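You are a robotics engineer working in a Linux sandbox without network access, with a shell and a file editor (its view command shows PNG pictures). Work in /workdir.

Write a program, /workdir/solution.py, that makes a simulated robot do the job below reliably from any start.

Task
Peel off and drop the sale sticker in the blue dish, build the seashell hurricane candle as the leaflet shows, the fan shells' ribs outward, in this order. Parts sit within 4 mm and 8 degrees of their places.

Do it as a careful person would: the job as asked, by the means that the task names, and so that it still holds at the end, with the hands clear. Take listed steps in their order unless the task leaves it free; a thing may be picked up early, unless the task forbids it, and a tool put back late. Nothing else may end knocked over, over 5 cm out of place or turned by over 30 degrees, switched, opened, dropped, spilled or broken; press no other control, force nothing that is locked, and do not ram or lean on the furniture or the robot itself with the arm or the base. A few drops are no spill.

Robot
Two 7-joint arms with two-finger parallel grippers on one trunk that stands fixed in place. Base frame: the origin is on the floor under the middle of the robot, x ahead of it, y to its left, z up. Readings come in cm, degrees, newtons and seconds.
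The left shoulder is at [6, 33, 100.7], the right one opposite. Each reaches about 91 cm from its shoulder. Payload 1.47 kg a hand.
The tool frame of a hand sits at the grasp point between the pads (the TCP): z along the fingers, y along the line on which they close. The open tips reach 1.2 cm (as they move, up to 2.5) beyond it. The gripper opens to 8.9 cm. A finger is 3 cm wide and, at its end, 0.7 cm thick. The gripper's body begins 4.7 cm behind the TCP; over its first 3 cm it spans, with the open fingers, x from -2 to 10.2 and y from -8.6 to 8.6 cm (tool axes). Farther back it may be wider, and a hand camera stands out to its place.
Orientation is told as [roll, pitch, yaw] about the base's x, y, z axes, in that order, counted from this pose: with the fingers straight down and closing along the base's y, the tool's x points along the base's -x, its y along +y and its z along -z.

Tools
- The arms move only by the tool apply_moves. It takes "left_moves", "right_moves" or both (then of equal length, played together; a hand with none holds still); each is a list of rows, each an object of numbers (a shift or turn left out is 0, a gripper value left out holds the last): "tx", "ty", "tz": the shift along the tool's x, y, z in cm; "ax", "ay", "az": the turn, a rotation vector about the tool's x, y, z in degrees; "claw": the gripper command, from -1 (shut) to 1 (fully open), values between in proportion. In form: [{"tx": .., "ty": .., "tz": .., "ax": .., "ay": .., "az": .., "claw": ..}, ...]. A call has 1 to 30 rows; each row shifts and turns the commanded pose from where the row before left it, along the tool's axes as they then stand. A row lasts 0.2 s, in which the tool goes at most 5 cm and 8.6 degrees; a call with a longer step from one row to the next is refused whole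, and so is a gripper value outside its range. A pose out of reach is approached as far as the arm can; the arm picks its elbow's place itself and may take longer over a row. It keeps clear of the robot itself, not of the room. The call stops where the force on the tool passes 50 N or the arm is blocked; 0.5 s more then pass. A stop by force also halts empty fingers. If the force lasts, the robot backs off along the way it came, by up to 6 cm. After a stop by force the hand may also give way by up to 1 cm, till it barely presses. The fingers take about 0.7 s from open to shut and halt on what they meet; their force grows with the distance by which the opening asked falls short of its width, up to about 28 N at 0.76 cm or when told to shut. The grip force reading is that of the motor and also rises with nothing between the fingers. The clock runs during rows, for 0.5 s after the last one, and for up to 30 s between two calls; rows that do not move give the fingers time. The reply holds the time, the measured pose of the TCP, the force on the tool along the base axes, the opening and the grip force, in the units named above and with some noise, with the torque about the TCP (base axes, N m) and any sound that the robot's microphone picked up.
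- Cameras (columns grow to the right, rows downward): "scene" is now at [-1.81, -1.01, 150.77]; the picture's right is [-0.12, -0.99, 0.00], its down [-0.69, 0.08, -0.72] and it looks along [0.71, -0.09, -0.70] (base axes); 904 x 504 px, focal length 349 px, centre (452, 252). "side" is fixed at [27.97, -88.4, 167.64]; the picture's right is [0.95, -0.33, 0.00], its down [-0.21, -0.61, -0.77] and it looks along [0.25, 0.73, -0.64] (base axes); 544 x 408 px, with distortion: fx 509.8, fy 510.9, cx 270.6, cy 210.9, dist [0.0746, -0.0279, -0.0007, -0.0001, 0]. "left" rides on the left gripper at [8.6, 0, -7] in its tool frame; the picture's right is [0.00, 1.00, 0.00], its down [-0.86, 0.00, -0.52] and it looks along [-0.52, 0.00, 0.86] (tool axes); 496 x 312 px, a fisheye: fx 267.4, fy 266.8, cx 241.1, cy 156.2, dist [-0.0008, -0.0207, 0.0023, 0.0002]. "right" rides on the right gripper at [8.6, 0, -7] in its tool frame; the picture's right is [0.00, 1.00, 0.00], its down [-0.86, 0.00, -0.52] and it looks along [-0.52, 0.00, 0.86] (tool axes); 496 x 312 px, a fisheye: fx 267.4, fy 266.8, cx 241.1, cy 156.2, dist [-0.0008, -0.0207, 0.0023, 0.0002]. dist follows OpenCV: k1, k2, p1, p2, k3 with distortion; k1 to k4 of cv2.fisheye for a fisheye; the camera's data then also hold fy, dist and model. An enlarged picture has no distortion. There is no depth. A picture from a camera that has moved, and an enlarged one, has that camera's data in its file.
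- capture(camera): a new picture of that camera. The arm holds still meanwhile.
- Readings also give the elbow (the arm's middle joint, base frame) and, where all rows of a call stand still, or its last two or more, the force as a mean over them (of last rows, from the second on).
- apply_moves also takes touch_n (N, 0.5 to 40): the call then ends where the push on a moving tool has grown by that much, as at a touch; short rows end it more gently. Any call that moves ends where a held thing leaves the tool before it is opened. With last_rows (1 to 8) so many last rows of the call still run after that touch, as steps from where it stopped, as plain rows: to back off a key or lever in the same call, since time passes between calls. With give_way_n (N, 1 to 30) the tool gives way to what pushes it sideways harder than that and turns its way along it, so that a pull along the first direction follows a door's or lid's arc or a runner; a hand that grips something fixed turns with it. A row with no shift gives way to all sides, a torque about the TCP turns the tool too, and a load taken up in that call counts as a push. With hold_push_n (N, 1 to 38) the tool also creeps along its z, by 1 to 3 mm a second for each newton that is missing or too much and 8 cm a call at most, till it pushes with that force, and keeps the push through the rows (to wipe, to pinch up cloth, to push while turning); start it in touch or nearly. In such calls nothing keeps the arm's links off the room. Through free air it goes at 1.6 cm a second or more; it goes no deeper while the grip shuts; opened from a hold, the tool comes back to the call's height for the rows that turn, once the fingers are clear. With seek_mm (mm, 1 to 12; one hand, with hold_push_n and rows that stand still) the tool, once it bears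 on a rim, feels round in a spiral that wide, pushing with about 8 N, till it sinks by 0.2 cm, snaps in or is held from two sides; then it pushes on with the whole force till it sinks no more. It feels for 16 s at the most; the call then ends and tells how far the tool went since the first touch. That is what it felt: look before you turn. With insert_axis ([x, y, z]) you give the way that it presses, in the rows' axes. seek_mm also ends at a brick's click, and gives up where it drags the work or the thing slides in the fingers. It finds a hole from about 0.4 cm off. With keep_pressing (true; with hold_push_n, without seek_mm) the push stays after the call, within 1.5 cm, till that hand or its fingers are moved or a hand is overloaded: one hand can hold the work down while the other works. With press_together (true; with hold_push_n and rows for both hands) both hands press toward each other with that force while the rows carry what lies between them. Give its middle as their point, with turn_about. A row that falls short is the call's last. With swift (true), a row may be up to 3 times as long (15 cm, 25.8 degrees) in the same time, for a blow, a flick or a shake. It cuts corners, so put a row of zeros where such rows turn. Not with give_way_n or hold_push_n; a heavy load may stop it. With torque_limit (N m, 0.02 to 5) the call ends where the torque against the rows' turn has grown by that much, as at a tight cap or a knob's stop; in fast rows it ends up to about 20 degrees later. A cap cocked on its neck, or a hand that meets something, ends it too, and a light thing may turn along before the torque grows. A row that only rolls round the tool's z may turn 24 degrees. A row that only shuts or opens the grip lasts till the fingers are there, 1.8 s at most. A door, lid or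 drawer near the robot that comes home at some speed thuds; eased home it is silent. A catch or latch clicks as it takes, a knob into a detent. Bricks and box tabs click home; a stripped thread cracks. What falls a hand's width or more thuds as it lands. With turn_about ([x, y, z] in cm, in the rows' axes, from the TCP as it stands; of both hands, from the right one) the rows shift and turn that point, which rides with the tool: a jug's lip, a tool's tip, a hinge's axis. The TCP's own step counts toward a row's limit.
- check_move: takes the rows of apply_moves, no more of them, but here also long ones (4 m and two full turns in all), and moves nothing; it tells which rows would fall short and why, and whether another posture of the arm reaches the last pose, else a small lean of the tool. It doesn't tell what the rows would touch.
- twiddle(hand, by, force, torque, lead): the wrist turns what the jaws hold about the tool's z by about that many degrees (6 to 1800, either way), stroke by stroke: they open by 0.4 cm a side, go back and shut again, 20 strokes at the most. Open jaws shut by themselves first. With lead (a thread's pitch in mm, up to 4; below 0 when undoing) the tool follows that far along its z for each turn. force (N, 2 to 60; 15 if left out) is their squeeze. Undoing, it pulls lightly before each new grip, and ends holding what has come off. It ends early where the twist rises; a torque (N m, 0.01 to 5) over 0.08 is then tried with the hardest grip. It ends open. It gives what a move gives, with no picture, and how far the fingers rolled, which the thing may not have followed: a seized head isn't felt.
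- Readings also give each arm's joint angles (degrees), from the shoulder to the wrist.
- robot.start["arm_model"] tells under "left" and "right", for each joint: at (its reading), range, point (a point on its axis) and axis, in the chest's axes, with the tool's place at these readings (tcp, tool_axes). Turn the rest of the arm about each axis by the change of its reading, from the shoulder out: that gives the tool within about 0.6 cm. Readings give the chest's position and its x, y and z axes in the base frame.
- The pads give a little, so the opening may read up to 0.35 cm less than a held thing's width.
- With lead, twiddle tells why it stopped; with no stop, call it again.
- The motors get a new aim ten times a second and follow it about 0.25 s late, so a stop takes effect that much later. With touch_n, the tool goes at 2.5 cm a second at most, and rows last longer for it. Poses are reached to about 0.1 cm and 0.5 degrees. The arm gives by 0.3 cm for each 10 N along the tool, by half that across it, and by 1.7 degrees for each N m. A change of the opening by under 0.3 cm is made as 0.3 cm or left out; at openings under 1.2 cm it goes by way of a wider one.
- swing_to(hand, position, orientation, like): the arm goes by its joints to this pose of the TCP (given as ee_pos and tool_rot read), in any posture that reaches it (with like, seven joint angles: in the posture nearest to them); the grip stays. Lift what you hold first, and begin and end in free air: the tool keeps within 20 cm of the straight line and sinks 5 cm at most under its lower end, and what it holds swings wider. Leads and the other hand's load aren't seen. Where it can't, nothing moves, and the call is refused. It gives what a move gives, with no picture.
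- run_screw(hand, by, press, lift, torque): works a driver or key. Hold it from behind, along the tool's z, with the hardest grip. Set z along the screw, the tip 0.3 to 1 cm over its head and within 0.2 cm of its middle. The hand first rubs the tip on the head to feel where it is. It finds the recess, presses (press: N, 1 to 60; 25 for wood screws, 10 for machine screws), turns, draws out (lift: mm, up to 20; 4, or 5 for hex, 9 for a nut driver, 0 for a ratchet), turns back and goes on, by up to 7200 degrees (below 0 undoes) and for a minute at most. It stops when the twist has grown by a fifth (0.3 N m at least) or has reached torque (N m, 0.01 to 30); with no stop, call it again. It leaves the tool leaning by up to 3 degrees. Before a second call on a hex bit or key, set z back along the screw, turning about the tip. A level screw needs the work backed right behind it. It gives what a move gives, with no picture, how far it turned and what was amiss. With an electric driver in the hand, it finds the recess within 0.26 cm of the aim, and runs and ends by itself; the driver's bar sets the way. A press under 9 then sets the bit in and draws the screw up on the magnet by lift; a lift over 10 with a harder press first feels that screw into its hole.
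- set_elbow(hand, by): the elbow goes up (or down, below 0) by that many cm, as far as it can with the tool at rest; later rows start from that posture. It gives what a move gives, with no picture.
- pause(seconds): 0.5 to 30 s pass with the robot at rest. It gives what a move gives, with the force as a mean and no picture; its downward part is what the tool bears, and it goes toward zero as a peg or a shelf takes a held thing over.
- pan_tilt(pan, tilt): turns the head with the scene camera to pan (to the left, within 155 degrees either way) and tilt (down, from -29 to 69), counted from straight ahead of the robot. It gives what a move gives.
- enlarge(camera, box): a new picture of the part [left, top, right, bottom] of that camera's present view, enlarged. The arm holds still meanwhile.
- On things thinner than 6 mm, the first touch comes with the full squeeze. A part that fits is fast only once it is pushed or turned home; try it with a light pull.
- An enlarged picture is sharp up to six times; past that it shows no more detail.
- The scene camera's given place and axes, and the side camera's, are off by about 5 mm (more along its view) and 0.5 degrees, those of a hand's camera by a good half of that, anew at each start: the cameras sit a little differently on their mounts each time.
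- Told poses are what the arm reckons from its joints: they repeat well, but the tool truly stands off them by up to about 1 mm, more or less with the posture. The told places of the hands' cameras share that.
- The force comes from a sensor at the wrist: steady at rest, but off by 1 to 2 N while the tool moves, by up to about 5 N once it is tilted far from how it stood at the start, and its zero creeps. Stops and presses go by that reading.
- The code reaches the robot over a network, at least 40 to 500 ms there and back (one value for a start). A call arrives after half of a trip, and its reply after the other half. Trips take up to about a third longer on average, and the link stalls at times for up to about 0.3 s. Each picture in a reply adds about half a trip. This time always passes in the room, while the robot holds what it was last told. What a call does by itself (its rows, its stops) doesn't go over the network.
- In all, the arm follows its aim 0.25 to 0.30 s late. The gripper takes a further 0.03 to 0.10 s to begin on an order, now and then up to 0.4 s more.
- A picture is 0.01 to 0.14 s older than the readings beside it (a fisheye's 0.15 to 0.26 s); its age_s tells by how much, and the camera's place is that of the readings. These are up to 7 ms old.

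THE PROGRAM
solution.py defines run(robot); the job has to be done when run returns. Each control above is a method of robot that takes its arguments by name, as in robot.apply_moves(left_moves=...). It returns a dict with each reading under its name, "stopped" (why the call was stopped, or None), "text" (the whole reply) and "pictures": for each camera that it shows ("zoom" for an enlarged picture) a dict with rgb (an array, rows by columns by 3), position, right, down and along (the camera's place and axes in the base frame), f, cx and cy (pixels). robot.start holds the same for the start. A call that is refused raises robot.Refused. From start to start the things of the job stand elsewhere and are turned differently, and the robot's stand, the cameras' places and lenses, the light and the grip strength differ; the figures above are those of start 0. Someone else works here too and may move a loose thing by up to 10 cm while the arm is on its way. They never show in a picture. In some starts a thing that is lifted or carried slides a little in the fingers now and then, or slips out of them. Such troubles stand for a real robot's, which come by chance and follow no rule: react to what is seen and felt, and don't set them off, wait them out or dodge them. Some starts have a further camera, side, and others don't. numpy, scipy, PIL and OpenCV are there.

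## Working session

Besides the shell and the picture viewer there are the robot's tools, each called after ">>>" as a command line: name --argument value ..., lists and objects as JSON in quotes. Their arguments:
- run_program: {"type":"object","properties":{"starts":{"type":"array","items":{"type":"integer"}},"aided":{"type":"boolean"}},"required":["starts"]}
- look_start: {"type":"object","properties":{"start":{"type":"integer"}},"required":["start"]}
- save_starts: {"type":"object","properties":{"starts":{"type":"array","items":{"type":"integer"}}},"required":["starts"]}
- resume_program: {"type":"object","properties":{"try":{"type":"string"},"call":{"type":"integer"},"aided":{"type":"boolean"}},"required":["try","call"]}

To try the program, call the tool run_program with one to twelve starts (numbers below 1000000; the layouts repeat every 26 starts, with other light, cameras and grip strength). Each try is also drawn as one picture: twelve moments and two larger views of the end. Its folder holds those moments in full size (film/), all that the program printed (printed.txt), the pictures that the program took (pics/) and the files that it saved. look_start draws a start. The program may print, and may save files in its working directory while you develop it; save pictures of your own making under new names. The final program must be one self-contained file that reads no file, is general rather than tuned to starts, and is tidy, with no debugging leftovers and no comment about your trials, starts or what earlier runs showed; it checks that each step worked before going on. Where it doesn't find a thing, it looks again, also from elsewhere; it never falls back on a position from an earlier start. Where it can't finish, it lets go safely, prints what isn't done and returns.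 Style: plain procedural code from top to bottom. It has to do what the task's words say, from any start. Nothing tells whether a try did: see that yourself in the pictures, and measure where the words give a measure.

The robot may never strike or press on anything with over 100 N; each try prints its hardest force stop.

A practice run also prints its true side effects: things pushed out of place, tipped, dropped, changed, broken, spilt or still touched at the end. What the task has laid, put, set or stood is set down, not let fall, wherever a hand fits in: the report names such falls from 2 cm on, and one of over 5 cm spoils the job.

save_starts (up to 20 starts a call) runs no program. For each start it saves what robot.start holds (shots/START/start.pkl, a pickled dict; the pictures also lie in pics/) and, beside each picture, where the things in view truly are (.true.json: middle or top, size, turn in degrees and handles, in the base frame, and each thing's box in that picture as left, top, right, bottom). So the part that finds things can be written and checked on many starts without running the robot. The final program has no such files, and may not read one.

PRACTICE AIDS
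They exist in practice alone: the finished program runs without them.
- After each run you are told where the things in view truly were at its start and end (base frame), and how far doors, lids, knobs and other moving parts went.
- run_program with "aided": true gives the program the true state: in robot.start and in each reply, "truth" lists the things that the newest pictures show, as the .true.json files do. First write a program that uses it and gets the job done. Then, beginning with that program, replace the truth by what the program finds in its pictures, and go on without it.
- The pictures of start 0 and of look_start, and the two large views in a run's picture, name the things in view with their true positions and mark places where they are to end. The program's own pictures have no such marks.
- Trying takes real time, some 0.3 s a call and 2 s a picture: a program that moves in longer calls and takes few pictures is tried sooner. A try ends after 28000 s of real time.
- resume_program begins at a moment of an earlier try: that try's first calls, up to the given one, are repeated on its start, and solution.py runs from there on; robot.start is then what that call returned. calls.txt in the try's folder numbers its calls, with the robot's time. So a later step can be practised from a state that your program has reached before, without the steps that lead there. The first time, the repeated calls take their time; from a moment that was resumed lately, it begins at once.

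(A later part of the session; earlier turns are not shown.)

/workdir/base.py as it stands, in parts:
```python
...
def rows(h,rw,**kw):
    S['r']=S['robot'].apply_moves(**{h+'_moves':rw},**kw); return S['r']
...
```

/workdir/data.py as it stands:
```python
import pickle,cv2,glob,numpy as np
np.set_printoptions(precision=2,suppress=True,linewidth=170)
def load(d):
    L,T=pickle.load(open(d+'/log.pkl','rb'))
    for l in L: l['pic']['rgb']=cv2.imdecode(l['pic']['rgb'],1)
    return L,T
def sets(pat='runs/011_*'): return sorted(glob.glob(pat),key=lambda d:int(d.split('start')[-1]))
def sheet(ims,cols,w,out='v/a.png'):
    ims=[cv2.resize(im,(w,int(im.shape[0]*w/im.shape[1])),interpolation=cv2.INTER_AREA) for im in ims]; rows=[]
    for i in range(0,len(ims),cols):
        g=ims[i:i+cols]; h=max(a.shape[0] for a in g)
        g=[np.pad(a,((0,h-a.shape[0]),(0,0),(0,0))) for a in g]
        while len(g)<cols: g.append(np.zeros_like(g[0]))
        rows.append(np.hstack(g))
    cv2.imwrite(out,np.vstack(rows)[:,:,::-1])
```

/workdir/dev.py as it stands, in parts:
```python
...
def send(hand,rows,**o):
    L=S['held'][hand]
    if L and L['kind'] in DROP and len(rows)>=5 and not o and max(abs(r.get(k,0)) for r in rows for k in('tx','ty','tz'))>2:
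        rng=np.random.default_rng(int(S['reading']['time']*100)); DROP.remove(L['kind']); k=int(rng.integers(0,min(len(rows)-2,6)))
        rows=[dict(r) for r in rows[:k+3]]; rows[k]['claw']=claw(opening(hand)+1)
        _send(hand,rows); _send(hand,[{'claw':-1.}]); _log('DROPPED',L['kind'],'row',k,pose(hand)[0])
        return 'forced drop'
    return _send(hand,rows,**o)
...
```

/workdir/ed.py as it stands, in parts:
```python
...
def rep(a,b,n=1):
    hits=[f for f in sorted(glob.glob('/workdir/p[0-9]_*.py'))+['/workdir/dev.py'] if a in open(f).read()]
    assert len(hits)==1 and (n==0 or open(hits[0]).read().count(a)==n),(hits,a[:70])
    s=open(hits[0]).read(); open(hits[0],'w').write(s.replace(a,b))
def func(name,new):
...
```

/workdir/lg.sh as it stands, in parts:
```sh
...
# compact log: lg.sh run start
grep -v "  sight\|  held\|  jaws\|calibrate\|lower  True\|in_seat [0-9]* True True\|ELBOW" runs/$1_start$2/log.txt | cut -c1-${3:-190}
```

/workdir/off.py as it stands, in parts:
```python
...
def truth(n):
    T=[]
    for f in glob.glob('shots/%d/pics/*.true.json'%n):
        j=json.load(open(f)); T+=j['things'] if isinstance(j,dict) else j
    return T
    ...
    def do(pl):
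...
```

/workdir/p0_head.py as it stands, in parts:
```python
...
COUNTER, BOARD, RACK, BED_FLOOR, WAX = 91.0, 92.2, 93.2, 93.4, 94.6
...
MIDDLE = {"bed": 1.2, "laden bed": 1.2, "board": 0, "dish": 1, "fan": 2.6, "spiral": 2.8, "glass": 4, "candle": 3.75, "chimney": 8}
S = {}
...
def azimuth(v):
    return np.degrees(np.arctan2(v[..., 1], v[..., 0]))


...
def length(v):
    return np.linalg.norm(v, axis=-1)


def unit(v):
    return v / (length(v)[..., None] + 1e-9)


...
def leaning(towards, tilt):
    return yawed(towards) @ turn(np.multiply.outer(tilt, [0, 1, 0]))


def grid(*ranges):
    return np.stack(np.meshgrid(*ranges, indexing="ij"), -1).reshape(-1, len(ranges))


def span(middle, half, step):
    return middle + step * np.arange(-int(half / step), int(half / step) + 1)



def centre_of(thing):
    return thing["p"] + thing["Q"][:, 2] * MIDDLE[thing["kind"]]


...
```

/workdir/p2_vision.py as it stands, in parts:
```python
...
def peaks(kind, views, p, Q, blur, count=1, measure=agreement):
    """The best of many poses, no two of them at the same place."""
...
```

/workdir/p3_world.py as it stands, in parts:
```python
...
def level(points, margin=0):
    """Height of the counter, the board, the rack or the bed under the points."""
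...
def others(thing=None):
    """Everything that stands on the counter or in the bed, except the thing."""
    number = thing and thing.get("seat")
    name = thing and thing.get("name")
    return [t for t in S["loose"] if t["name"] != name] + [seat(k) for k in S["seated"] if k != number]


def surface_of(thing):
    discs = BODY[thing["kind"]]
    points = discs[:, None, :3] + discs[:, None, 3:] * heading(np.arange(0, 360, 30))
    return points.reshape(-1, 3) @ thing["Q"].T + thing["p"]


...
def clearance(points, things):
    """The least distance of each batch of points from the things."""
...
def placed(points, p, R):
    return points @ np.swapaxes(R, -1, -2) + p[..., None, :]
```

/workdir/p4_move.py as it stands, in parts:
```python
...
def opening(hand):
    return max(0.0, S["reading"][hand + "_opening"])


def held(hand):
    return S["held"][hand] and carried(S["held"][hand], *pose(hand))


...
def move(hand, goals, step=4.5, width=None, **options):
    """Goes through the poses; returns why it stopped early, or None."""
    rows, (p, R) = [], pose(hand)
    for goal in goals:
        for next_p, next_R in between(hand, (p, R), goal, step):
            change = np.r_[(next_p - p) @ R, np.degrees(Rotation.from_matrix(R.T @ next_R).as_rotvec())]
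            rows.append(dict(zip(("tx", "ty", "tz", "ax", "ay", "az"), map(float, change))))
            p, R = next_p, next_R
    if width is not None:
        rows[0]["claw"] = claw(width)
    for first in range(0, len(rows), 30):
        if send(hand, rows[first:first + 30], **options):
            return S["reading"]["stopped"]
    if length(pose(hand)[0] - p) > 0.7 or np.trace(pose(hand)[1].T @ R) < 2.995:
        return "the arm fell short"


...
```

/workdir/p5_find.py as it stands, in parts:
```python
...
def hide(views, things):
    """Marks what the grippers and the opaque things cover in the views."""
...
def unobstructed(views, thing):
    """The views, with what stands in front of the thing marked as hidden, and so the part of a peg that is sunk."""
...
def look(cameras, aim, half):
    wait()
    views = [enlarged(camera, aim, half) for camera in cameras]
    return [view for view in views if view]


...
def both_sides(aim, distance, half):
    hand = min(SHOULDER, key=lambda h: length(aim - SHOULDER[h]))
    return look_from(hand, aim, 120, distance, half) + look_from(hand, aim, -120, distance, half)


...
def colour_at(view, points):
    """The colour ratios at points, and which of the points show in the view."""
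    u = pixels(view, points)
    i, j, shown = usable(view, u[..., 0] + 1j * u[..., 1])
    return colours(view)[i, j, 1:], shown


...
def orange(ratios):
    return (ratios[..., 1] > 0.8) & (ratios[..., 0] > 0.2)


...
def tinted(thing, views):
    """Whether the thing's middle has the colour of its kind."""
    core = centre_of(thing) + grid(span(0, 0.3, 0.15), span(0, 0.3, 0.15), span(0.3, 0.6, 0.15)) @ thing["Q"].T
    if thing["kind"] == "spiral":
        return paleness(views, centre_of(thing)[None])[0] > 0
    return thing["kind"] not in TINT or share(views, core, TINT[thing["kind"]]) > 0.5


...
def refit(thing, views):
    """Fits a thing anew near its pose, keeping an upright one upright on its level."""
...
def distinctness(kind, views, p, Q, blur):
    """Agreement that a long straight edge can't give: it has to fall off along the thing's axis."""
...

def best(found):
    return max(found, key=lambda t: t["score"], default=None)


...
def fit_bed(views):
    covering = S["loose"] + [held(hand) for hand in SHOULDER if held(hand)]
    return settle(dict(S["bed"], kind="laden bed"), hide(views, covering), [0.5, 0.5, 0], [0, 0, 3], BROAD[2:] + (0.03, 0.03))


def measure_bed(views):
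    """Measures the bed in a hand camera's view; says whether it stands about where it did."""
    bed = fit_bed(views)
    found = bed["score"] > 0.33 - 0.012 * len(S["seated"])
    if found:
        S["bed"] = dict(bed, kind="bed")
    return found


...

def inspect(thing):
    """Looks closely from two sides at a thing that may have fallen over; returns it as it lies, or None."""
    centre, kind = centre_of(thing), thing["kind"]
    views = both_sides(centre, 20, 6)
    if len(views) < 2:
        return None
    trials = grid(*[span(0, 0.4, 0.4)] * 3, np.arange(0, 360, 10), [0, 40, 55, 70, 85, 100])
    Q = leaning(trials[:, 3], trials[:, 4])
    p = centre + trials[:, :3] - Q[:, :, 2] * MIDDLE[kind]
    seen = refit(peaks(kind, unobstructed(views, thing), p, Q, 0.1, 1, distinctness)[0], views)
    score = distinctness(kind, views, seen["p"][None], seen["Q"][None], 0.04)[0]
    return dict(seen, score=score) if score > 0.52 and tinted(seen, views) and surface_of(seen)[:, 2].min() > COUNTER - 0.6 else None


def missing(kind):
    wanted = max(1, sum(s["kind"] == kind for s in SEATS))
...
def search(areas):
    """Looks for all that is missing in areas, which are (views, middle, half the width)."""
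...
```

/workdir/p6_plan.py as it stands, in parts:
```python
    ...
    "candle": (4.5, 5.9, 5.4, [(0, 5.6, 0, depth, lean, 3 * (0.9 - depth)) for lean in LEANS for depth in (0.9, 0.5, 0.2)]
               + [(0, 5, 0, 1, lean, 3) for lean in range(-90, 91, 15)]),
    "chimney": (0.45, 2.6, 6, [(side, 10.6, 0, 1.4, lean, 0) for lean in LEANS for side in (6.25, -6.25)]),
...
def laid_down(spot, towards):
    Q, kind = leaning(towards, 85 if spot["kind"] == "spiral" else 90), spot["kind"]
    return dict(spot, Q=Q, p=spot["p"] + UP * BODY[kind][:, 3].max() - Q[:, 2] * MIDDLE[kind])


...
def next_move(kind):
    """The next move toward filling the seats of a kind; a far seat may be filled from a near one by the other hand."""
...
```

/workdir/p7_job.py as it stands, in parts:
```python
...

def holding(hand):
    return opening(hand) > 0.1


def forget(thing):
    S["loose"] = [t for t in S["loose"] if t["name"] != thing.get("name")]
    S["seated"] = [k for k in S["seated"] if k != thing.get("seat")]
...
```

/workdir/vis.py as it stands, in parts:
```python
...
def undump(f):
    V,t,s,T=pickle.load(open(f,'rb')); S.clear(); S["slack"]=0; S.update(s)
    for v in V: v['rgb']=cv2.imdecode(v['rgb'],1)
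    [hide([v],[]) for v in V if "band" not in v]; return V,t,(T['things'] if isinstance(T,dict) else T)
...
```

```bash
cd /workdir && cat sh.py; grep -n "candle" p1_shapes.py; cat p2_vision.py | sed -n 1,154p; python sh.py 023 46/110 46/115 47/142
```

```text
import cv2,numpy as np,sys,glob
run=sys.argv[1]; tiles=[]
for a in sys.argv[2:]:
    s,n=a.split('/'); im=cv2.imread(glob.glob('runs/%s_start%s/d%03d_*.jpg'%(run,s,int(n)))[0])
    for x in range(0,im.shape[1],496):
        t=im[:,x:x+496]; t=np.pad(t,((0,0),(0,496-t.shape[1]),(0,0))); cv2.putText(t,a,(5,18),0,.6,(255,255,255),2); tiles.append(t)
c=3 if len(tiles)>4 else 2
while len(tiles)%c: tiles.append(0*tiles[0])
im=np.vstack([np.hstack(tiles[i:i+c]) for i in range(0,len(tiles),c)])
cv2.imwrite('v/a.png',cv2.resize(im,None,fx=.85,fy=.85,interpolation=cv2.INTER_AREA) if c==3 else im)
115:    "candle": lathe([(0, 0), (2.22, 0), (2.22, 6.72), (2.1, 6.85), (0.08, 6.85), (0.08, 7.5), (0, 7.5)], 0.5, creases=(3,)),

# ---------------------------------------------------------------- pictures and outline matching

FINE = (0.15, 0.15, 0.08, 0.08, 0.04, 0.04, 0.04, 0.04)
BROAD = (0.4, 0.3, 0.25, 0.2) + FINE


def camera_pose(view, correction=None):
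    c = S["correction"][view["camera"]] if correction is None else correction
    axes = np.array([view["right"], view["down"], view["along"]]).T
    return view["position"] + axes @ c[:3], axes @ turn(c[3:])


def pixels(view, points, correction=None):
    eye, axes = camera_pose(view, correction)
    q = (points - eye) @ axes
    return view["f"] * q[..., :2] / q[..., 2:] + [view["cx"], view["cy"]]


def on_level(view, uv, z):
    """Where the rays through pixels meet the level z."""
    eye, axes = camera_pose(view)
    ray = np.concatenate([(uv - [view["cx"], view["cy"]]) / view["f"], np.ones_like(uv[..., :1])], -1) @ axes.T
    return eye + ray * (z - eye[2]) / ray[..., 2:]


def scale_of(view):
    return view["f"] / length(view["aim"] - view["position"])


def colours(view):
    """Log brightness and two log colour ratios (red to green, green to blue), which shadows change little."""
    if "colours" not in view:
        log = np.log(cv2.GaussianBlur(view["rgb"].astype(np.float32), (0, 0), max(0.8, 0.025 * scale_of(view))) + 8)
        view["colours"] = log @ np.float32([[.3, 1, 0], [.6, -1, 1], [.1, 0, -1]])
    return view["colours"]


def edge_map(view, blur):
    """Edge direction as a doubled angle; its size is near 1 on a clean edge and near 0 on grain."""
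    if blur not in view:
        image = colours(view) * np.float32([1, 5, 3.5])
        gx, gy = cv2.Sobel(image, -1, 1, 0), cv2.Sobel(image, -1, 0, 1)
        tensor = np.dstack([(gx * gx - gy * gy).sum(2), (2 * gx * gy).sum(2), (gx * gx + gy * gy).sum(2)])
        tensor = cv2.GaussianBlur(tensor, (0, 0), max(0.6, blur * scale_of(view)))
        view[blur] = (tensor[..., 0] + 1j * tensor[..., 1]) / (tensor[..., 2] + 1.5 * np.median(tensor[..., 2]))
    return view[blur]


def projected(kind, view, p, Q, correction=None):
    """Outline points and tangents as complex pixels, and the points in the base frame, for a batch of poses."""
    eye, axes = camera_pose(view, correction)
    P, T = OUTLINE[kind](np.einsum("ni,nij->nj", eye - p, Q))
    if view["band"]:
        z = P @ Q[:, 2, :, None] + p[:, 2, None, None]
        T = T * (z > view["band"][0]) * (z < view["band"][1])
    M = np.swapaxes(Q, 1, 2) @ axes
    X, D = P @ M + ((p - eye) @ axes)[:, None], T @ M
    u = (X[..., 0] + 1j * X[..., 1]) / X[..., 2]
    return view["f"] * u + view["cx"] + 1j * view["cy"], D[..., 0] + 1j * D[..., 1] - u * D[..., 2]


def usable(view, u):
    rows, cols = view["rgb"].shape[:2]
    i, j = np.rint(u.imag).astype(int), np.rint(u.real).astype(int)
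    inside = (i > 1) & (i < rows - 2) & (j > 1) & (j < cols - 2)
    i, j = i * inside, j * inside
    return i, j, inside & ~view["hidden"][i, j]


def agreement(kind, views, p, Q, blur):
    """How well the outline lies on edges at each pose, from about 0 (chance) to 1."""
    total, weight = np.zeros(len(p)), np.full(len(p), 1e-6)
    for view in views:
        for a in range(0, len(p), 1000):
            u, t = projected(kind, view, p[a:a + 1000], Q[a:a + 1000])
            i, j, ok = usable(view, u)
            size = abs(t)
            total[a:a + 1000] -= ((edge_map(view, blur)[i, j] * np.conj(t * t)).real * ok / (size + 1e-6)).sum(1)
            weight[a:a + 1000] += (size * (0.35 + 0.65 * ok)).sum(1)
    return total / weight


def settle(thing, views, shift, twist, blurs=FINE, axes=np.eye(3)):
    """Improves a pose by trying poses round it; shift and twist give the spread to expect along the axes."""
    kind, middle = thing["kind"], MIDDLE[thing["kind"]] * UP
    centre, freedom = centre_of(thing), np.r_[shift, twist]
    mean, spread, noise = np.zeros(6), np.eye(6), np.random.default_rng(0)

    def poses(trial):
        Q = turn((trial * freedom)[..., 3:] @ axes.T) @ thing["Q"]
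        return centre + (trial * freedom)[..., :3] @ axes.T - Q @ middle, Q

    for blur in blurs:
        trial = np.vstack([mean, noise.multivariate_normal(mean, spread, 300)])
        score = agreement(kind, views, *poses(trial), blur) - 0.003 * (trial ** 2).sum(1)
        best = trial[np.argsort(-score)[:20]]
        mean, spread = best.mean(0), 0.9 * np.cov(best.T) + 0.15 * spread
    p, Q = poses(mean)
    return dict(thing, p=p, Q=Q, score=agreement(kind, views, p[None], Q[None], blurs[-1])[0])


def peaks(kind, views, p, Q, blur, count=1, measure=agreement):
    """The best of many poses, no two of them at the same place."""
    score = measure(kind, views, p, Q, blur)
    centres, found = p + Q[:, :, 2] * MIDDLE[kind], []
    for _ in range(min(count, len(p))):
        k = score.argmax()
        found.append(dict(kind=kind, p=p[k], Q=Q[k], score=score[k]))
        score = np.where(length((centres - centres[k])[:, :2]) < 1.5, -1, score)
    return found


def upright(x, y, z, yaw=(0,)):
    poses = grid(x, y, z, yaw)
    return poses[:, :3], yawed(poses[:, 3])


def steps_to_dark(view, thing, reach):
    """For each outline point, the steepest step from bright (on its left) to dark within reach (cm)."""
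    u, t = (a[0] for a in projected(thing["kind"], view, thing["p"][None], thing["Q"][None]))
    normal = 1j * t / abs(t)
    steps = np.linspace(-1, 1, 41) * max(4, reach * scale_of(view))
    line = u[:, None] + normal[:, None] * steps
    bright = map_coordinates(np.exp(colours(view)[..., 0]), [line.imag, line.real], order=1) + 1
    fall = -np.gradient(bright, axis=1)
    chosen = (fall / bright if thing["kind"] == "fingers" else fall).argmax(1)
    fall *= abs(steps - steps[chosen][:, None]) < 3.5
    top = fall.max(1, keepdims=True)
    near = np.clip(fall - 0.6 * top, 0, None)
    edge = u + normal * (near @ steps) / (near.sum(1) + 1e-9)
    return edge, normal * (usable(view, u)[2] & (top[:, 0] > 0.25 * np.median(top)))


def snap(thing, view, reaches, freedom, calibrate=False):
    """Fits the thing's pose, or else the camera's mounting, to steps in brightness. Freedom: 3 shifts, 3 turns."""
    def placed(x):
        if calibrate:
            return thing, x * freedom
        return dict(thing, p=thing["p"] + (x * freedom)[:3], Q=turn((x * freedom)[3:]) @ thing["Q"]), None

    def gaps(x):
        t, correction = placed(x)
        return ((projected(t["kind"], view, t["p"][None], t["Q"][None], correction)[0][0] - edge) * np.conj(normal)).real

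    x = S["correction"][view["camera"]] / freedom if calibrate else np.zeros(6)
    for reach in reaches:
        edge, normal = steps_to_dark(view, placed(x)[0], reach)
        for _ in range(4):
            weight = 1 / np.hypot(1, gaps(x) / (0.15 * reach * scale_of(view) + 0.3))
            x = least_squares(lambda x: np.r_[gaps(x) * weight, x], x, max_nfev=3).x
        if calibrate:
            S["correction"][view["camera"]] = x * freedom
    return dict(placed(x)[0], score=np.mean((abs(gaps(x)) < 1.5) & (normal != 0)))
```

View /workdir/v/a.png

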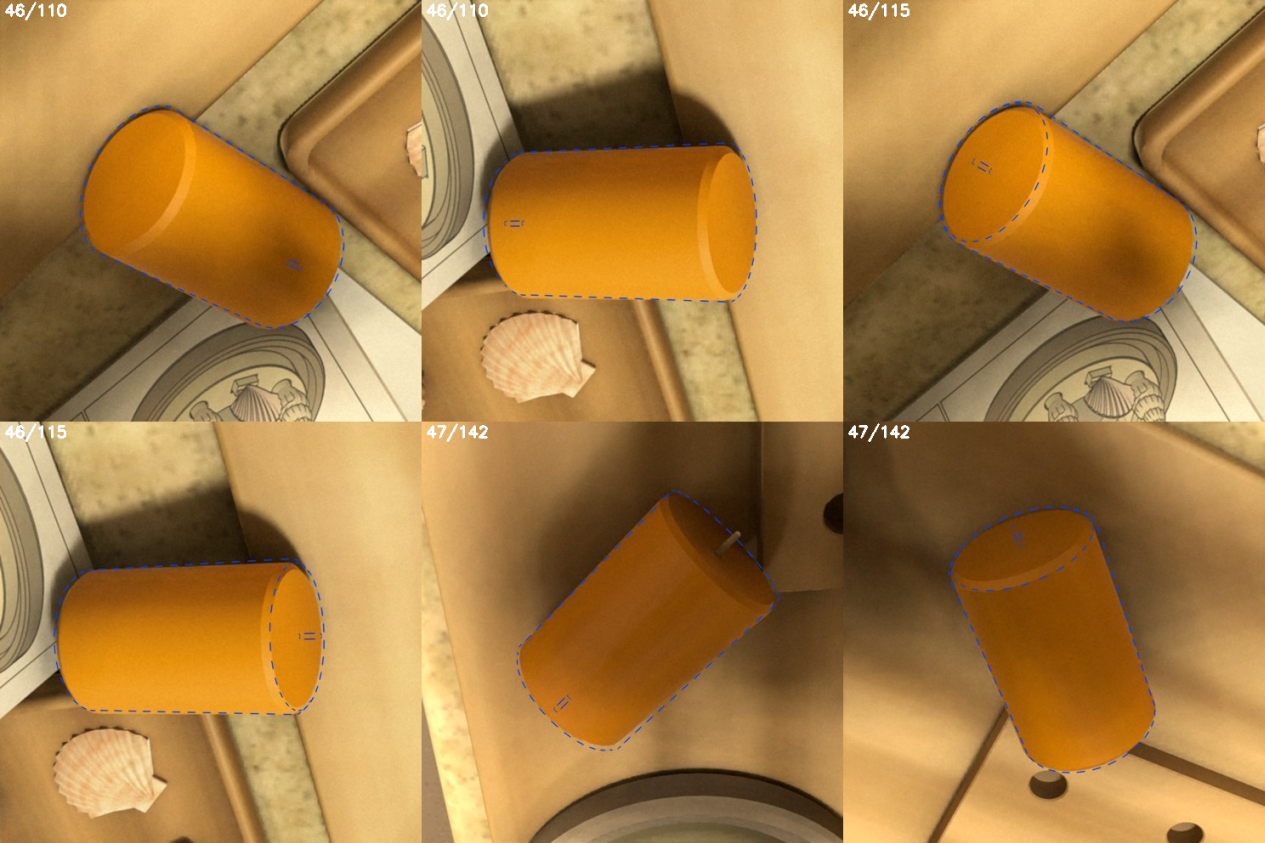

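```bash
cd /workdir && cat off.py vis.py ed.py mk.sh; grep -n "fell short\|short" runs/023_start44/calls.txt | head; sed -n 55,66p runs/023_start44/calls.txt | cut -c1-200
```

```text
# offline planner check on the 26 layouts, from the true places
from vis import *
import json,glob,sys,os
NAME={'fan':'fan shell','spiral':'spiral','glass':'small glass','candle':'candle','chimney':'chimney','dish':'blue dish'}
HC={'fan':2.2,'spiral':2.8,'glass':3.1,'candle':3.75,'chimney':6,'dish':.95}
def truth(n):
    T=[]
    for f in glob.glob('shots/%d/pics/*.true.json'%n):
        j=json.load(open(f)); T+=j['things'] if isinstance(j,dict) else j
    return T
for n in map(int,sys.argv[1:]):
    T=truth(n); f=np.mean([t['centre'] for t in tr(T,'fan shell')],0); b=tr(T,'wax bed')[0]; nf=len(tr(T,'fan shell'))
    B=tr(T,'project board'); B=np.array(B[0]['centre']) if B else f-[7.45,21.1,0]; B[2]=BOARD
    S.update(board=dict(p=B,Q=np.eye(3)),bed=dict(kind='bed',p=np.array(b['centre']),Q=yawed(b['yaw'])),loose=[],seated=[],shifted=[],named=0,slack=0,troubles=0,held=dict.fromkeys(SHOULDER),
      reading={h+k:v for h in SHOULDER for k,v in(('_ee_pos',[30,0,120]),('_tool_rot',[0,0,0]))})
    for k in NAME:
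        for t in tr(T,NAME[k]):
            Q=yawed(t['yaw']+270); c=np.array(t['centre'])
            if t['tilt']>3 and k=='spiral': Q=leaning(180 if t['tilt']<55 else 90 if n in(11,23) else 0,t['tilt'])
            if t['tilt']>3 and k=='chimney': Q=leaning(-90,t['tilt'])
            S['named']+=1; S['loose'].append(dict(kind=k,p=c-Q[:,2]*HC[k],Q=Q,name=S['named'],sticker=k=='glass'))
    out=[]; t0=time.time()
    def do(pl):
        if 'way' in pl:
            out.append('%s:roll%s/%d(%.0f)'%(pl['hand'][0].upper(),pl['way'].round(0)[:2],GRIP['astride'][3][pl['grip'][1]][4],pl['cost'])); t=pl['thing']; forget(t); S['loose'].append(dict(t,p=t['p']+2*pl['way'])); return
        t,g=pl['thing'],pl['goal']; v=GRIP[t['kind']][3][pl['grip'][1]]
        out.append('%s:%s%s>%s%s(%.0f)'%(pl['hand'][0].upper(),t['kind'][:2],t.get('seat','' if tilt_of(t['Q'])<12 else '~%.0f'%tilt_of(t['Q'])),g.get('seat','air' if g['p'][2]>95 else 'lie' if tilt_of(g['Q'])>30 else 'spot'),'/%d'%v[4] if v[4] else '',pl['cost']+.02*g['p'][0]))
        if pl['cost']>6 and 'V' in os.environ:
            for x in(t,g):
                P,R=grips(x); c=strains(dict(x,name=t.get('name')),pl['hand']); i=pl['grip'] if x is t or keyed(x) else (c[:,pl['grip'][1]].argmin(),pl['grip'][1]); P,R=P[i],R[i]
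                cl=placed(gripper_points(GRIP[t['kind']][1]),P,R)
                print('   ',n,out[-1],v[2],P,'cost %.1f'%c[i],'reach/roll',np.array(stretch(pl['hand'],P,R)),'slope %.0f'%np.degrees(np.arccos(-R[2,2])),'room',[(o['kind'],round(float(clearance(cl[None],[o])[0]),1)) for o in others(t) if clearance(cl[None],[o])[0]<1.3 and o.get('seat',-1)!=x.get('seat',-2)][:3],'floor %.1f'%(cl[:,2]-safe_level(cl)).min())
        forget(t)
        if 'seat' in g: S['seated'].append(g['seat'])
        else: S['named']+=1; S['loose'].append(dict(kind=t['kind'],p=g['p'],Q=g['Q'],name=S['named'],sticker=g.get('sticker',False)))
    for i in range(3):
        G=[t for t in S['loose'] if t.get('sticker')]; goals=peeling_places(); pl=choose(G,goals,['right'])
        if pl: do(pl); g=S['loose'].pop(); g['sticker']=False; S['loose'].append(dict(free_spots(g)[0],name=99)); break
        pl=make_way(G,goals,['right'])
        if not pl: out.append('NOPEEL'); break
        do(pl)
    for kind in('fan','spiral','glass','candle','chimney'):
        for i in range(12):
            if not [t for t in S['loose'] if t['kind']==kind]: break
            pl=next_move(kind)
            if not pl: out.append('NONE-'+kind); break
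            do(pl)
    print(n,' '.join(out),'%.0fs'%(time.time()-t0),flush=True)
import time
for f in sorted(__import__('glob').glob('/workdir/p[0-9]_*.py')): exec(open(f).read())
from data import load,sets,sheet
def mk(l):
    v=dict(l['pic']); v['camera']=l['hand']; v['tag']=l['tag']; v['pose']=l['pose']
    v['aim']=np.array(l['P']) if l['P'] is not None else None
    if v['aim'] is None:
        S.setdefault('correction',{c:np.zeros(6) for c in('left','right','scene')}); h,w=v['rgb'].shape[:2]; v['aim']=on_level(v,np.array([w/2,h/2]),94)
    v['solids']=[]; v['hidden']=np.zeros(v['rgb'].shape[:2],bool); v['band']=None; return v
def draw(v,ths,gain=True,k=1):
    im=v['rgb'].astype(float)
    if gain: im=im*(240/np.percentile(im,98))
    im=cv2.resize(im.clip(0,255).astype('uint8'),None,fx=k,fy=k,interpolation=cv2.INTER_CUBIC)
    for t in ths:
        u,T=projected(t['kind'],v,t['p'][None],t['Q'][None])
        for a,b in zip(u[0],T[0]):
            if abs(b)>1e-3 and abs(a)<3000:
                b=b*scale_of(v)*.3; a=(a+.5+.5j)*k-.5-.5j; b*=k
                cv2.line(im,(int((a-b).real*8),int((a-b).imag*8)),(int((a+b).real*8),int((a+b).imag*8)),(0,60,255),1,cv2.LINE_AA,3)
        if 'score' in t:
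            c=pixels(v,t['p'])*k
            if abs(c).max()<3000: cv2.putText(im,'%.2f'%t['score'],(int(c[0]),int(c[1])+12),0,.45,(255,0,0),1)
    return im
def tr(T,name):
    out=[]
    for t in T:
        if name in t['name'] and 'size' in t and all(np.linalg.norm(np.array(t['centre'])-o['centre'])>.5 for o in out): out.append(t)
    return out
def unfish(l,P,half,n=496):
    from base import project
    p=l['pic']; v=dict(p); v.pop('model'); A=np.array([p['right'],p['down'],p['along']]).T; q=(P-p['position'])@A
    v['f']=n/2/half*q[2]; v['cx']=n/2-v['f']*q[0]/q[2]; v['cy']=n/2-v['f']*q[1]/q[2]
    u,w=np.meshgrid(np.arange(n),np.arange(n)); ray=np.dstack([(u-v['cx'])/v['f'],(w-v['cy'])/v['f'],np.ones_like(u)])
    m=project(p,p['position']+ray.reshape(-1,3)@A.T).reshape(n,n,2).astype('float32'); v['rgb']=cv2.remap(p['rgb'],m[...,0],m[...,1],cv2.INTER_CUBIC)
    return mk(dict(l,pic=v,P=P))
def fingview(l):
    p=l['pic']; A=np.array([p['right'],p['down'],p['along']]).T; B=np.array([[0,1,0],[-.856,0,-.517],[-.517,0,.856]]).T
    tcp,R=l['pose']
    v=unfish(l,tcp+R@[0,0,.5],7); return v,dict(kind='fingers',p=tcp,Q=R)
MOUNT=unit(np.array([[0,1,0],[-.856,0,-.517],[-.517,0,.856]]))
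def own(v):
    if v['camera']!='scene':
        p,R=v['pose']; v['position']=p+R@LENS; v['right'],v['down'],v['along']=MOUNT@R.T
    return v
def prep(d):
    S['correction']={c:np.zeros(6) for c in('left','right','scene')}
    L,T=load(d); V=[own(mk(l)) for l in L if l['tag']!='fingers']; by=lambda *tags:[v for v in V if v['tag'] in tags]
    for h in('left','right'):
        v,t=fingview([l for l in L if l['tag']=='fingers' and l['hand']==h][0]); snap(t,own(v),(.5,.3,.15,.1),np.array([.2]*3+[.3]*3),True)
    t=tr(T,'wax bed')[0]; bed=snap(dict(kind='bed',p=np.array(t['centre']),Q=yawed(t['yaw'])),by('bed')[2],(.5,.3,.1),np.array([1,1,.02,0,0,3]))
    v=by('sbed')[0]; b=settle(bed,[v],[.6,.6,0],[0,0,1]); S['correction']['scene'][:3]=camera_pose(v)[1].T@(bed['p']-b['p'])
    snap(bed,v,(.3,.1),np.array([.5,.5,.7,.5,.5,.5]),True)
    bd=peaks('board',by('sleft','sright'),*upright(span(54,10,.3),span(-5,16,.3),[BOARD],span(0,6,1.5)),.2)[0]; bd=settle(bd,by('sleft','sright'),[.3,.3,0],[0,0,.7])
    return by,T,bed,bd
import pickle,glob
np.set_printoptions(precision=2,suppress=True,linewidth=200)
def undump(f):
    V,t,s,T=pickle.load(open(f,'rb')); S.clear(); S["slack"]=0; S.update(s)
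    for v in V: v['rgb']=cv2.imdecode(v['rgb'],1)
    [hide([v],[]) for v in V if "band" not in v]; return V,t,(T['things'] if isinstance(T,dict) else T)
_NAME={'fan':'fan shell','spiral':'spiral','glass':'small glass','candle':'candle','chimney':'chimney','dish':'blue dish','bed':'wax bed'}
_HC={'fan':2.2,'spiral':2.8,'glass':3.1,'candle':3.75,'chimney':6,'dish':.95,'bed':0}
def err(t,T):
    c=t['p']+t['Q'][:,2]*_HC[t['kind']]; L=[x for x in T if _NAME[t['kind']] in x['name'] and 'size' in x]
    b=min(L,key=lambda x:length(c-x['centre'])); return np.r_[c-b['centre'],wrap(azimuth(t['Q'][:,0])-b['yaw']-270),tilt_of(t['Q'])-b['tilt']]
import glob
def rep(a,b,n=1):
    hits=[f for f in sorted(glob.glob('/workdir/p[0-9]_*.py'))+['/workdir/dev.py'] if a in open(f).read()]
    assert len(hits)==1 and (n==0 or open(hits[0]).read().count(a)==n),(hits,a[:70])
    s=open(hits[0]).read(); open(hits[0],'w').write(s.replace(a,b))
def func(name,new):
    import re
    for f in sorted(glob.glob('/workdir/p[0-9]_*.py')):
        s=open(f).read(); m=re.search(r'^def %s\(.*?(?=^\S|\Z)'%name,s,re.S|re.M)
        if m:
            tail='\n\n' if m.end()<len(s) else ''
            open(f,'w').write(s[:m.start()]+(new.strip('\n')+'\n'+tail if new else '')+s[m.end():]); return
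    assert 0,name
#!/bin/bash
cd /workdir; cat p[0-9]_*.py > solution.py; [ "$1" = dev ] && cat dev.py >> solution.py; python -m py_compile solution.py && wc -l solution.py
55 106.0 s apply_moves
56 107.2 s apply_moves
57 114.6 s apply_moves
58 115.4 s apply_moves
59 118.0 s apply_moves
60 123.2 s apply_moves
61 124.6 s set_elbow
62 131.2 s apply_moves
63 132.4 s apply_moves
64 133.9 s set_elbow
65 133.9 s capture
66 135.4 s pause
```

```bash
cd /workdir && cat > t29.py <<'E'
from vis import *
import re
def stat(end,v):
    pts=grid(span(0,.4,.04),span(0,.4,.04),[6.95])@end['Q'].T+end['p']
    facing=unit(v['position']-pts[0])@end['Q'][:,2]; r,s=colour_at(v,pts)
    return facing,s.mean(),np.median(r[:,1]),np.percentile(r[:,1],2),np.percentile(r[:,1],2)/np.median(r[:,1])
for d in sorted(glob.glob('runs/02[23]_start*')):
    n=0
    for l in open(d+'/log.txt'):
        m=re.search(r'sight candle.* t(\d+)/(\d+).*#(\d+)',l)
        if m and (int(m[2])>30 or n<1):
            n+=1; V,t,T=undump(d+'/d%03d_sight.pkl'%int(m[3])); hide(V,[]); t=refit(t,V)
            for k,e in enumerate([t,dict(t,p=t['p']+6.85*t['Q'][:,2],Q=t['Q']*[1,-1,-1])]):
                for v in V:
                    s=stat(e,v)
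                    if s[0]>.1: print(d[5:],m[1],m[2],k,v['camera'],np.array(s))
E
python t29.py; grep -h "jaws .* 0 ->" runs/022*/log.txt | awk '{print $6}' | sort -n | head -14 | tr '\n' ' '
```

```text
022_start27 0 0 0 left [0.77 1.   1.27 0.43 0.34]
022_start27 0 0 0 scene [0.73 1.   1.29 0.33 0.26]
022_start28 0 0 0 right [0.78 1.   1.01 0.46 0.45]
022_start28 0 0 0 scene [0.74 1.   1.64 0.42 0.26]
022_start30 0 0 0 right [0.77 1.   0.84 0.46 0.55]
022_start30 0 0 0 scene [0.69 1.   1.54 0.42 0.27]
022_start31 0 0 0 right [0.77 1.   0.86 0.49 0.57]
022_start31 0 0 0 scene [0.74 1.   1.28 0.41 0.32]
022_start32 0 0 0 left [0.77 1.   1.11 0.4  0.36]
022_start32 0 0 0 scene [0.71 1.   1.26 0.32 0.26]
022_start33 0 0 0 right [0.77 1.   0.85 0.44 0.52]
022_start33 0 0 0 scene [0.7  1.   1.54 0.4  0.26]
022_start36 0 0 0 left [0.77 1.   1.21 0.43 0.35]
022_start36 0 0 0 scene [0.67 1.   1.25 0.33 0.26]
022_start40 0 0 0 right [0.77 1.   0.92 0.4  0.44]
022_start40 0 0 0 scene [0.68 1.   1.66 0.34 0.2 ]
022_start45 0 0 0 right [0.77 1.   0.92 0.44 0.48]
022_start45 0 0 0 scene [0.73 1.   1.45 0.42 0.29]
022_start49 0 0 0 left [0.77 1.   1.2  0.46 0.38]
022_start49 0 0 0 scene [0.75 1.   1.15 0.29 0.25]
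022_start50 0 0 0 right [0.77 1.   0.97 0.48 0.49]
022_start50 0 0 0 scene [0.73 1.   1.39 0.42 0.3 ]
022_start51 0 0 0 right [0.77 1.   0.86 0.44 0.51]
022_start51 0 0 0 scene [0.69 1.   1.44 0.46 0.32]
023_start41 0 0 0 left [0.77 1.   0.99 0.49 0.49]
023_start41 0 0 0 scene [0.7  1.   1.61 0.33 0.2 ]
023_start44 0 0 0 right [0.78 1.   1.01 0.48 0.47]
023_start44 0 0 0 scene [0.68 1.   1.5  0.41 0.27]
023_start46 0 0 0 right [0.76 1.   0.91 0.45 0.5 ]
023_start46 0 0 0 scene [0.58 0.   0.39 0.37 0.94]
023_start46 73 104 0 right [0.32 1.   1.69 1.47 0.87]
023_start46 73 104 0 scene [0.92 0.21 1.86 1.63 0.88]
023_start46 77 104 0 right [0.2  1.   1.7  1.58 0.93]
023_start47 0 0 0 right [0.78 1.   1.47 0.42 0.29]
023_start47 0 0 0 scene [0.69 0.   0.35 0.28 0.79]
023_start47 93 89 1 left [0.35 1.   1.17 1.11 0.95]
023_start47 93 89 1 scene [0.7  1.   1.74 1.61 0.93]
023_start47 93 89 1 left [0.41 1.   1.26 1.18 0.93]
023_start47 93 89 1 scene [0.7  1.   1.74 1.59 0.91]
023_start47 88 90 0 left [0.78 1.   1.65 1.55 0.94]
023_start47 88 90 0 scene [0.52 1.   1.68 1.51 0.9 ]
023_start47 90 90 0 left [0.96 1.   1.52 1.39 0.92]
023_start47 0 160 0 right [0.8  1.   0.6  0.44 0.73]
023_start47 0 160 0 scene [0.64 0.41 1.46 0.26 0.18]
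023_start47 0 160 0 right [0.78 1.   2.08 1.92 0.92]
023_start47 0 160 0 scene [0.63 1.   1.47 0.86 0.59]
023_start47 0 160 0 right [0.62 1.   1.41 1.22 0.87]
023_start47 0 160 0 scene [0.63 1.   0.86 0.75 0.87]
023_start47 0 160 0 right [0.78 1.   2.05 1.91 0.93]
023_start47 0 160 0 scene [0.63 1.   1.46 0.86 0.59]
023_start47 0 160 0 right [0.62 1.   1.32 1.18 0.9 ]
023_start47 0 160 0 scene [0.63 1.   0.83 0.73 0.88]
023_start52 0 0 0 right [0.77 1.   0.91 0.49 0.54]
023_start52 0 0 0 scene [0.72 0.25 0.31 0.21 0.67]
023_start55 0 0 0 right [0.76 1.   0.83 0.51 0.62]
023_start55 0 0 0 scene [0.72 0.41 0.37 0.26 0.69]
0.37 0.44 0.51 0.51 0.52 0.52 0.52 0.53 0.53 0.53 0.53 0.53 0.53 0.55 
```

```bash
cd /workdir && cat > e7.py <<'E'
from ed import *
rep('''    return middle + step * np.arange(-int(half / step), int(half / step) + 1)


''','''    return middle + step * np.arange(-int(half / step), int(half / step) + 1)

''')
rep('''        if send(hand, rows[first:first + 30], **options):
            return S["reading"]["stopped"]
''','''        stopped = send(hand, rows[first:first + 30], **options)
        if stopped or S["held"][hand] and not holding(hand):
            return stopped or "its load has left the fingers"
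''')
rep('''def holding(hand):
    return opening(hand) > 0.1


''','')
rep('''def held(hand):
''','''def holding(hand):
    return opening(hand) > 0.1


def held(hand):
''')
rep('(ratios[..., 1] > 0.8) & (ratios[..., 0] > 0.2)','(ratios[..., 1] > 0.72) & (ratios[..., 0] > 0.2)')
rep('''def best(found):
    return max(found, key=lambda t: t["score"], default=None)
''','''def with_wick(candle, views):
    """The candle, turned end for end if need be. The wick shows as a pale spot on an end face."""
    ends, votes = [candle, dict(candle, p=candle["p"] + 6.85 * candle["Q"][:, 2], Q=candle["Q"] * [1, -1, -1])], [0, 0]
    for k, end in enumerate(ends):
        spot = placed(grid(span(0, 0.4, 0.04), span(0, 0.4, 0.04), [6.95]), end["p"], end["Q"])
        for view in hide(views, others(candle)):
            ratios, shown = colour_at(view, spot)
            facing = unit(view["position"] - spot[0]) @ end["Q"][:, 2]
            if facing > 0.2 and shown.all():
                votes[k] += facing * np.sign(0.75 * np.median(ratios[:, 1]) - np.percentile(ratios[:, 1], 2))
    return ends[np.argmax(votes)]
''')
func('inspect','''
def inspect(thing):
    """Looks closely from two sides at a thing that may have fallen over; returns it as it lies, or None."""
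    centre, kind = centre_of(thing), thing["kind"]
    views = both_sides(centre, 20, 6)
    if len(views) < 2:
        return None
    trials = grid(*[span(0, 0.4, 0.4)] * 3, np.arange(0, 360, 10), [0, 20, 40, 55, 70, 85, 100])
    Q = leaning(trials[:, 3], trials[:, 4])
    p = centre + trials[:, :3] - Q[:, :, 2] * MIDDLE[kind]
    seen = refit(dict(thing, **peaks(kind, unobstructed(views, thing), p, Q, 0.1, 1, distinctness)[0]), views)
    score = distinctness(kind, views, seen["p"][None], seen["Q"][None], 0.04)[0]
    if score > 0.52 and tinted(seen, views) and surface_of(seen)[:, 2].min() > COUNTER - 0.6:
        return dict(with_wick(seen, views + look(["scene"], centre, 6)) if kind == "candle" else seen, score=score)
''')
rep('''    bed = fit_bed(views)
    found = bed["score"] > 0.33 - 0.012 * len(S["seated"])
''','''    bed = fit_bed(views)
    found = bed["score"] > 0.33 - 0.012 * len(S["seated"]) * (length(bed["p"] - S["bed"]["p"]) < 0.4)
''')
rep('''               + [(0, 5, 0, 1, lean, 3) for lean in range(-90, 91, 15)]),''','''               + [(0, height, 0, depth, lean, 4 - depth) for lean in range(-105, 106, 15) for height in (5.2, 3.4) for depth in (1, 0.3)]),''')
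E
python e7.py; grep -n "best(\|on_level" p*.py; cat > off2.py <<'E'
# offline: toppled candle / glass at random places; does the planner get it into its seat?
import sys
kind=sys.argv[1]; LAY=list(map(int,sys.argv[2:])); sys.argv=sys.argv[:1]
src=open('off.py').read(); exec(src[:src.index('for n in map')])
setup=src[src.index('    T=truth(n)'):src.index('    for i in range(3)')]
for n in LAY:
    exec('if 1:\n'+setup); rng=np.random.default_rng(n); base=[t for t in S['loose'] if t['kind'] in('dish','chimney')+(('candle',) if kind=='glass' else ())]; c0=[t for t in S['loose'] if t['kind']==kind][0]
    for k in range(5):
        S.update(loose=list(base),seated=list(range(9 if kind=='candle' else 8)),shifted=[],troubles=1)
        while 1:
            c=c0['p']+rng.random()*(S['bed']['p']-c0['p'])+np.r_[rng.normal(0,5,2),0]; t=laid_down(dict(kind=kind,p=np.r_[c[:2],level(c)],name=77),rng.random()*360)
            sf=surface_of(t)
            if clearance(sf[None],others())[0]>0.05 and sf[:,2].min()>level(sf).max()-.1 and (c-S['board']['p'])[0]>-14 and level(c)<WAX: break
        S['loose'].append(t); out=['(%.0f,%.0f,%.0f az%.0f room%.1f)'%(*(centre_of(t)-S['board']['p']),azimuth(t['Q'][:,2]),clearance(sf[None],others())[0])]; t0=time.time()
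        for i in range(6):
            if not [t for t in S['loose'] if t['kind']==kind]: break
            pl=next_move(kind)
            if not pl: out.append('NONE'); break
            do(pl)
        print(n,' '.join(out),'%.0fs'%(time.time()-t0),flush=True)
E
(python off2.py candle 0 1 2 3 4 5 > o1.txt & python off2.py candle 6 7 14 18 20 21 > o2.txt; wait; cat o1.txt o2.txt)
```

```text
p2_vision.py:20:def on_level(view, uv, z):
0 (-4,11,2 az129 room-2.2) R:ca~90>9/30(17) 1s
0 (5,13,3 az122 room-2.2) L:ca~90>9/30(17) 1s
0 (-6,16,2 az-136 room-2.2) R:ca~90>9/30(19) 1s
0 (0,15,3 az86 room-2.2) L:ca~90>9/30(20) 1s
0 (-10,17,2 az-151 room-2.2) R:ca~90>9/30(17) 1s
1 (-11,8,2 az-129 room-2.2) R:ca~90>9/30(17) 1s
1 (-6,12,2 az-70 room-2.2) R:ca~90>spot/45(13) L:ca>9(3) 11s
1 (-9,-10,2 az161 room-2.2) R:ca~90>9/30(17) 1s
1 (-10,17,2 az106 room-2.2) L:ca~90>9/30(18) 1s
1 (3,11,3 az-87 room-2.2) L:ca~90>spot/60(14) L:ca>9(3) 11s
2 (-10,9,2 az33 room-2.2) L:ca~90>spot/45(13) R:ca>9(3) 9s
2 (-10,16,2 az54 room-2.2) L:ca~90>9/30(17) 1s
2 (-9,11,2 az-132 room-2.2) R:ca~90>9/30(17) 1s
2 (-5,12,2 az-81 room-2.2) R:ca~90>spot/45(14) R:ca>9(3) 10s
2 (-9,12,2 az7 room-2.2) L:ca~90>spot/-60(13) R:ca>9(3) 10s
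3 (-6,15,2 az105 room-2.2) L:ca~90>9/30(17) 1s
3 (1,17,3 az113 room-2.2) L:ca~90>9/30(18) 1s
3 (2,11,3 az-82 room-2.2) R:ca~90>spot/60(14) R:ca>9(3) 9s
3 (-10,15,2 az-13 room-2.2) R:ca~90>spot/45(12) R:ca>9(3) 10s
3 (-11,18,2 az46 room-2.2) L:ca~90>spot/45(11) R:ca>9(3) 10s
4 (-8,10,2 az-178 room-2.2) R:ca~90>9/30(17) 0s
4 (3,11,3 az-106 room-2.2) R:ca~90>spot/45(11) R:ca>9(3) 8s
4 (-11,1,2 az175 room-2.2) R:ca~90>9/30(17) 0s
4 (-7,11,2 az-148 room-2.2) R:ca~90>9/30(17) 0s
4 (-5,18,2 az116 room-2.2) L:ca~90>9/30(18) 0s
5 (-9,11,2 az16 room-2.2) L:ca~90>spot/45(14) R:ca>9(3) 9s
5 (-1,16,3 az84 room-2.2) L:ca~90>9/30(20) 1s
5 (-11,19,2 az-56 room-2.2) R:ca~90>9/30(17) 1s
5 (-11,14,2 az136 room-2.2) R:ca~90>9/30(17) 1s
5 (-10,14,2 az-21 room-2.2) R:ca~90>spot/45(11) R:ca>9(3) 9s
6 (-0,20,3 az156 room-2.2) R:ca~90>9/30(17) 1s
6 (-10,18,2 az115 room-2.2) L:ca~90>9/30(17) 1s
6 (-10,9,2 az-1 room-2.2) L:ca~90>spot/-60(14) R:ca>9(3) 10s
6 (3,12,3 az161 room-2.2) R:ca~90>9/30(17) 1s
6 (-11,11,2 az-78 room-2.2) R:ca~90>spot/45(11) L:ca>9(3) 10s
7 (-10,9,2 az16 room-2.2) L:ca~90>spot/-60(15) R:ca>9(3) 7s
7 (-8,16,2 az56 room-2.2) L:ca~90>9/30(17) 0s
7 (-8,14,2 az-55 room-2.2) R:ca~90>spot/45(11) R:ca>9(3) 8s
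7 (-10,18,2 az-145 room-2.2) R:ca~90>9/30(17) 0s
7 (-9,21,2 az54 room-2.2) L:ca~90>spot/45(11) R:ca>9(3) 8s
14 (11,4,2 az-177 room-2.2) L:ca~90>spot/60(15) R:ca>9(4) 8s
14 (-9,16,2 az-89 room-2.2) R:ca~90>spot/45(12) R:ca>9(4) 8s
14 (1,16,3 az-65 room-2.2) R:ca~90>spot/45(13) R:ca>9(4) 8s
14 (-10,12,2 az-37 room-2.2) R:ca~90>spot/45(12) R:ca>9(4) 8s
14 (-0,11,3 az-25 room-2.2) L:ca~90>lie/-105(21) R:ca~90>9/30(17) 15s
18 (-10,12,2 az30 room-2.2) L:ca~90>9/30(18) 0s
18 (10,3,2 az-95 room-2.2) NONE 32s
18 (0,12,3 az-135 room-2.2) R:ca~90>spot/45(13) R:ca>9(4) 8s
18 (-7,16,2 az142 room-2.2) R:ca~90>spot/45(13) R:ca>9(4) 8s
18 (-9,13,2 az-89 room-2.2) R:ca~90>spot/45(12) R:ca>9(4) 8s
20 (3,-14,2 az-5 room-2.2) R:ca~90>lie/-90(19) R:ca~90>spot/45(12) R:ca>9(4) 23s
20 (1,-17,2 az-69 room-2.2) R:ca~90>spot/60(13) R:ca>9(4) 8s
20 (11,-15,2 az48 room-2.2) R:ca~90>lie/-90(20) R:ca~90>spot/45(12) R:ca>9(4) 21s
20 (-10,-12,2 az107 room-2.2) L:ca~90>9/30(18) 0s
20 (5,-12,2 az34 room-2.2) R:ca~90>lie/-90(20) R:ca~90>spot/45(12) R:ca>9(4) 21s
21 (-11,3,2 az-108 room-2.2) L:ca~90>lie/105(21) R:ca~90>9/30(17) 14s
21 (-10,11,2 az99 room-2.2) L:ca~90>9/30(17) 0s
21 (-10,6,2 az114 room-2.2) R:ca~90>9/30(17) 0s
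21 (-11,18,2 az-62 room-2.2) R:ca~90>9/30(18) 0s
21 (-10,13,2 az-82 room-2.2) R:ca~90>spot/45(11) R:ca>9(3) 8s
```

```bash
cd /workdir && grep -n "^12[78]" runs/023_start47/log.txt | cut -c1-200; grep -h "sight.*None" runs/02[123]*/log.txt | cut -c1-150; python sh.py 023 47/$(grep "sight spiral None" runs/023_start47/log.txt | sed 's/.*#//') 47/45
```

```text
121:1272   in_seat 7 True True 0.63 off [0.04 0.11 0.08] tilt 1 seat err[ 0.02 -0.05  0.  ] t0/0 #93
122:1272 PICK call 707 left spiral  [69.8  6.9 95. ] tilt 0 -> 6 side 30 (0, 2.75, 0, 0.8, -12) cost 5.6
123:1285   sight spiral None 0.28  err[-0.15  0.13  0.  ] t0/0 #94
124:1285 TROUBLE RuntimeError: the spiral isn't where it was ['run', 'step', 'transfer', 'pick', 'check']
 861   sight glass None 0.11  err[6.05 2.39 0.  ] t0/0 #67
 251   sight fan None 0.38  err[-0.3  -0.02  1.  ] t0/0 yaw-179 #23
 623   sight chimney None 0.18  err[-2.41  7.74  0.82] t8/0 #64
 816   sight candle None 0.15  err[-4.97  2.51  0.05] t0/0 #63
 756   sight spiral None 0.21  err[-0.22 -0.26  0.9 ] t0/19 #64
 873   sight spiral None 0.24  err[-0.22 -0.24  0.9 ] t0/19 #70
 987   sight spiral None 0.22  err[-0.24 -0.23  0.9 ] t0/19 #76
1285   sight spiral None 0.28  err[-0.15  0.13  0.  ] t0/0 #94
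1963   sight candle None 0.38  err[ 0.72 -0.34  0.25] t0/160 #154
2051   sight candle None 0.34  err[ 0.75 -0.3   0.25] t0/160 #160Traceback (most recent call last):
  File "/workdir/sh.py", line 4, in <module>
    s,n=a.split('/'); im=cv2.imread(glob.glob('runs/%s_start%s/d%03d_*.jpg'%(run,s,int(n)))[0])
                                    ~~~~~~~~~~~~~~~~~~~~~~~~~~~~~~~~~~~~~~~~~~~~~~~~~~~~~~~^^^
IndexError: list index out of range
```

```bash
cd /workdir && ls runs/023_start47/ | grep "d04[3-6]\|d09[4-9]"; python sh.py 023 47/94 47/98; grep -h "sight spiral 0" runs/02[123]*/log.txt | awk '{print $4}' | sort -n | head -20 | tr '\n' ' '
```

```text
d043_in.jpg
d043_in.pkl
d044_area.pkl
d045_area.pkl
d046_inspect.jpg
d094_sight.jpg
d094_sight.pkl
d095_area.pkl
d096_area.pkl
d097_survey.jpg
d098_survey.jpg
d099_sight.jpg
d099_sight.pkl
0.31 0.36 0.37 0.37 0.39 0.39 0.39 0.39 0.41 0.41 0.41 0.41 0.41 0.42 0.42 0.42 0.44 0.44 0.44 0.45 
```

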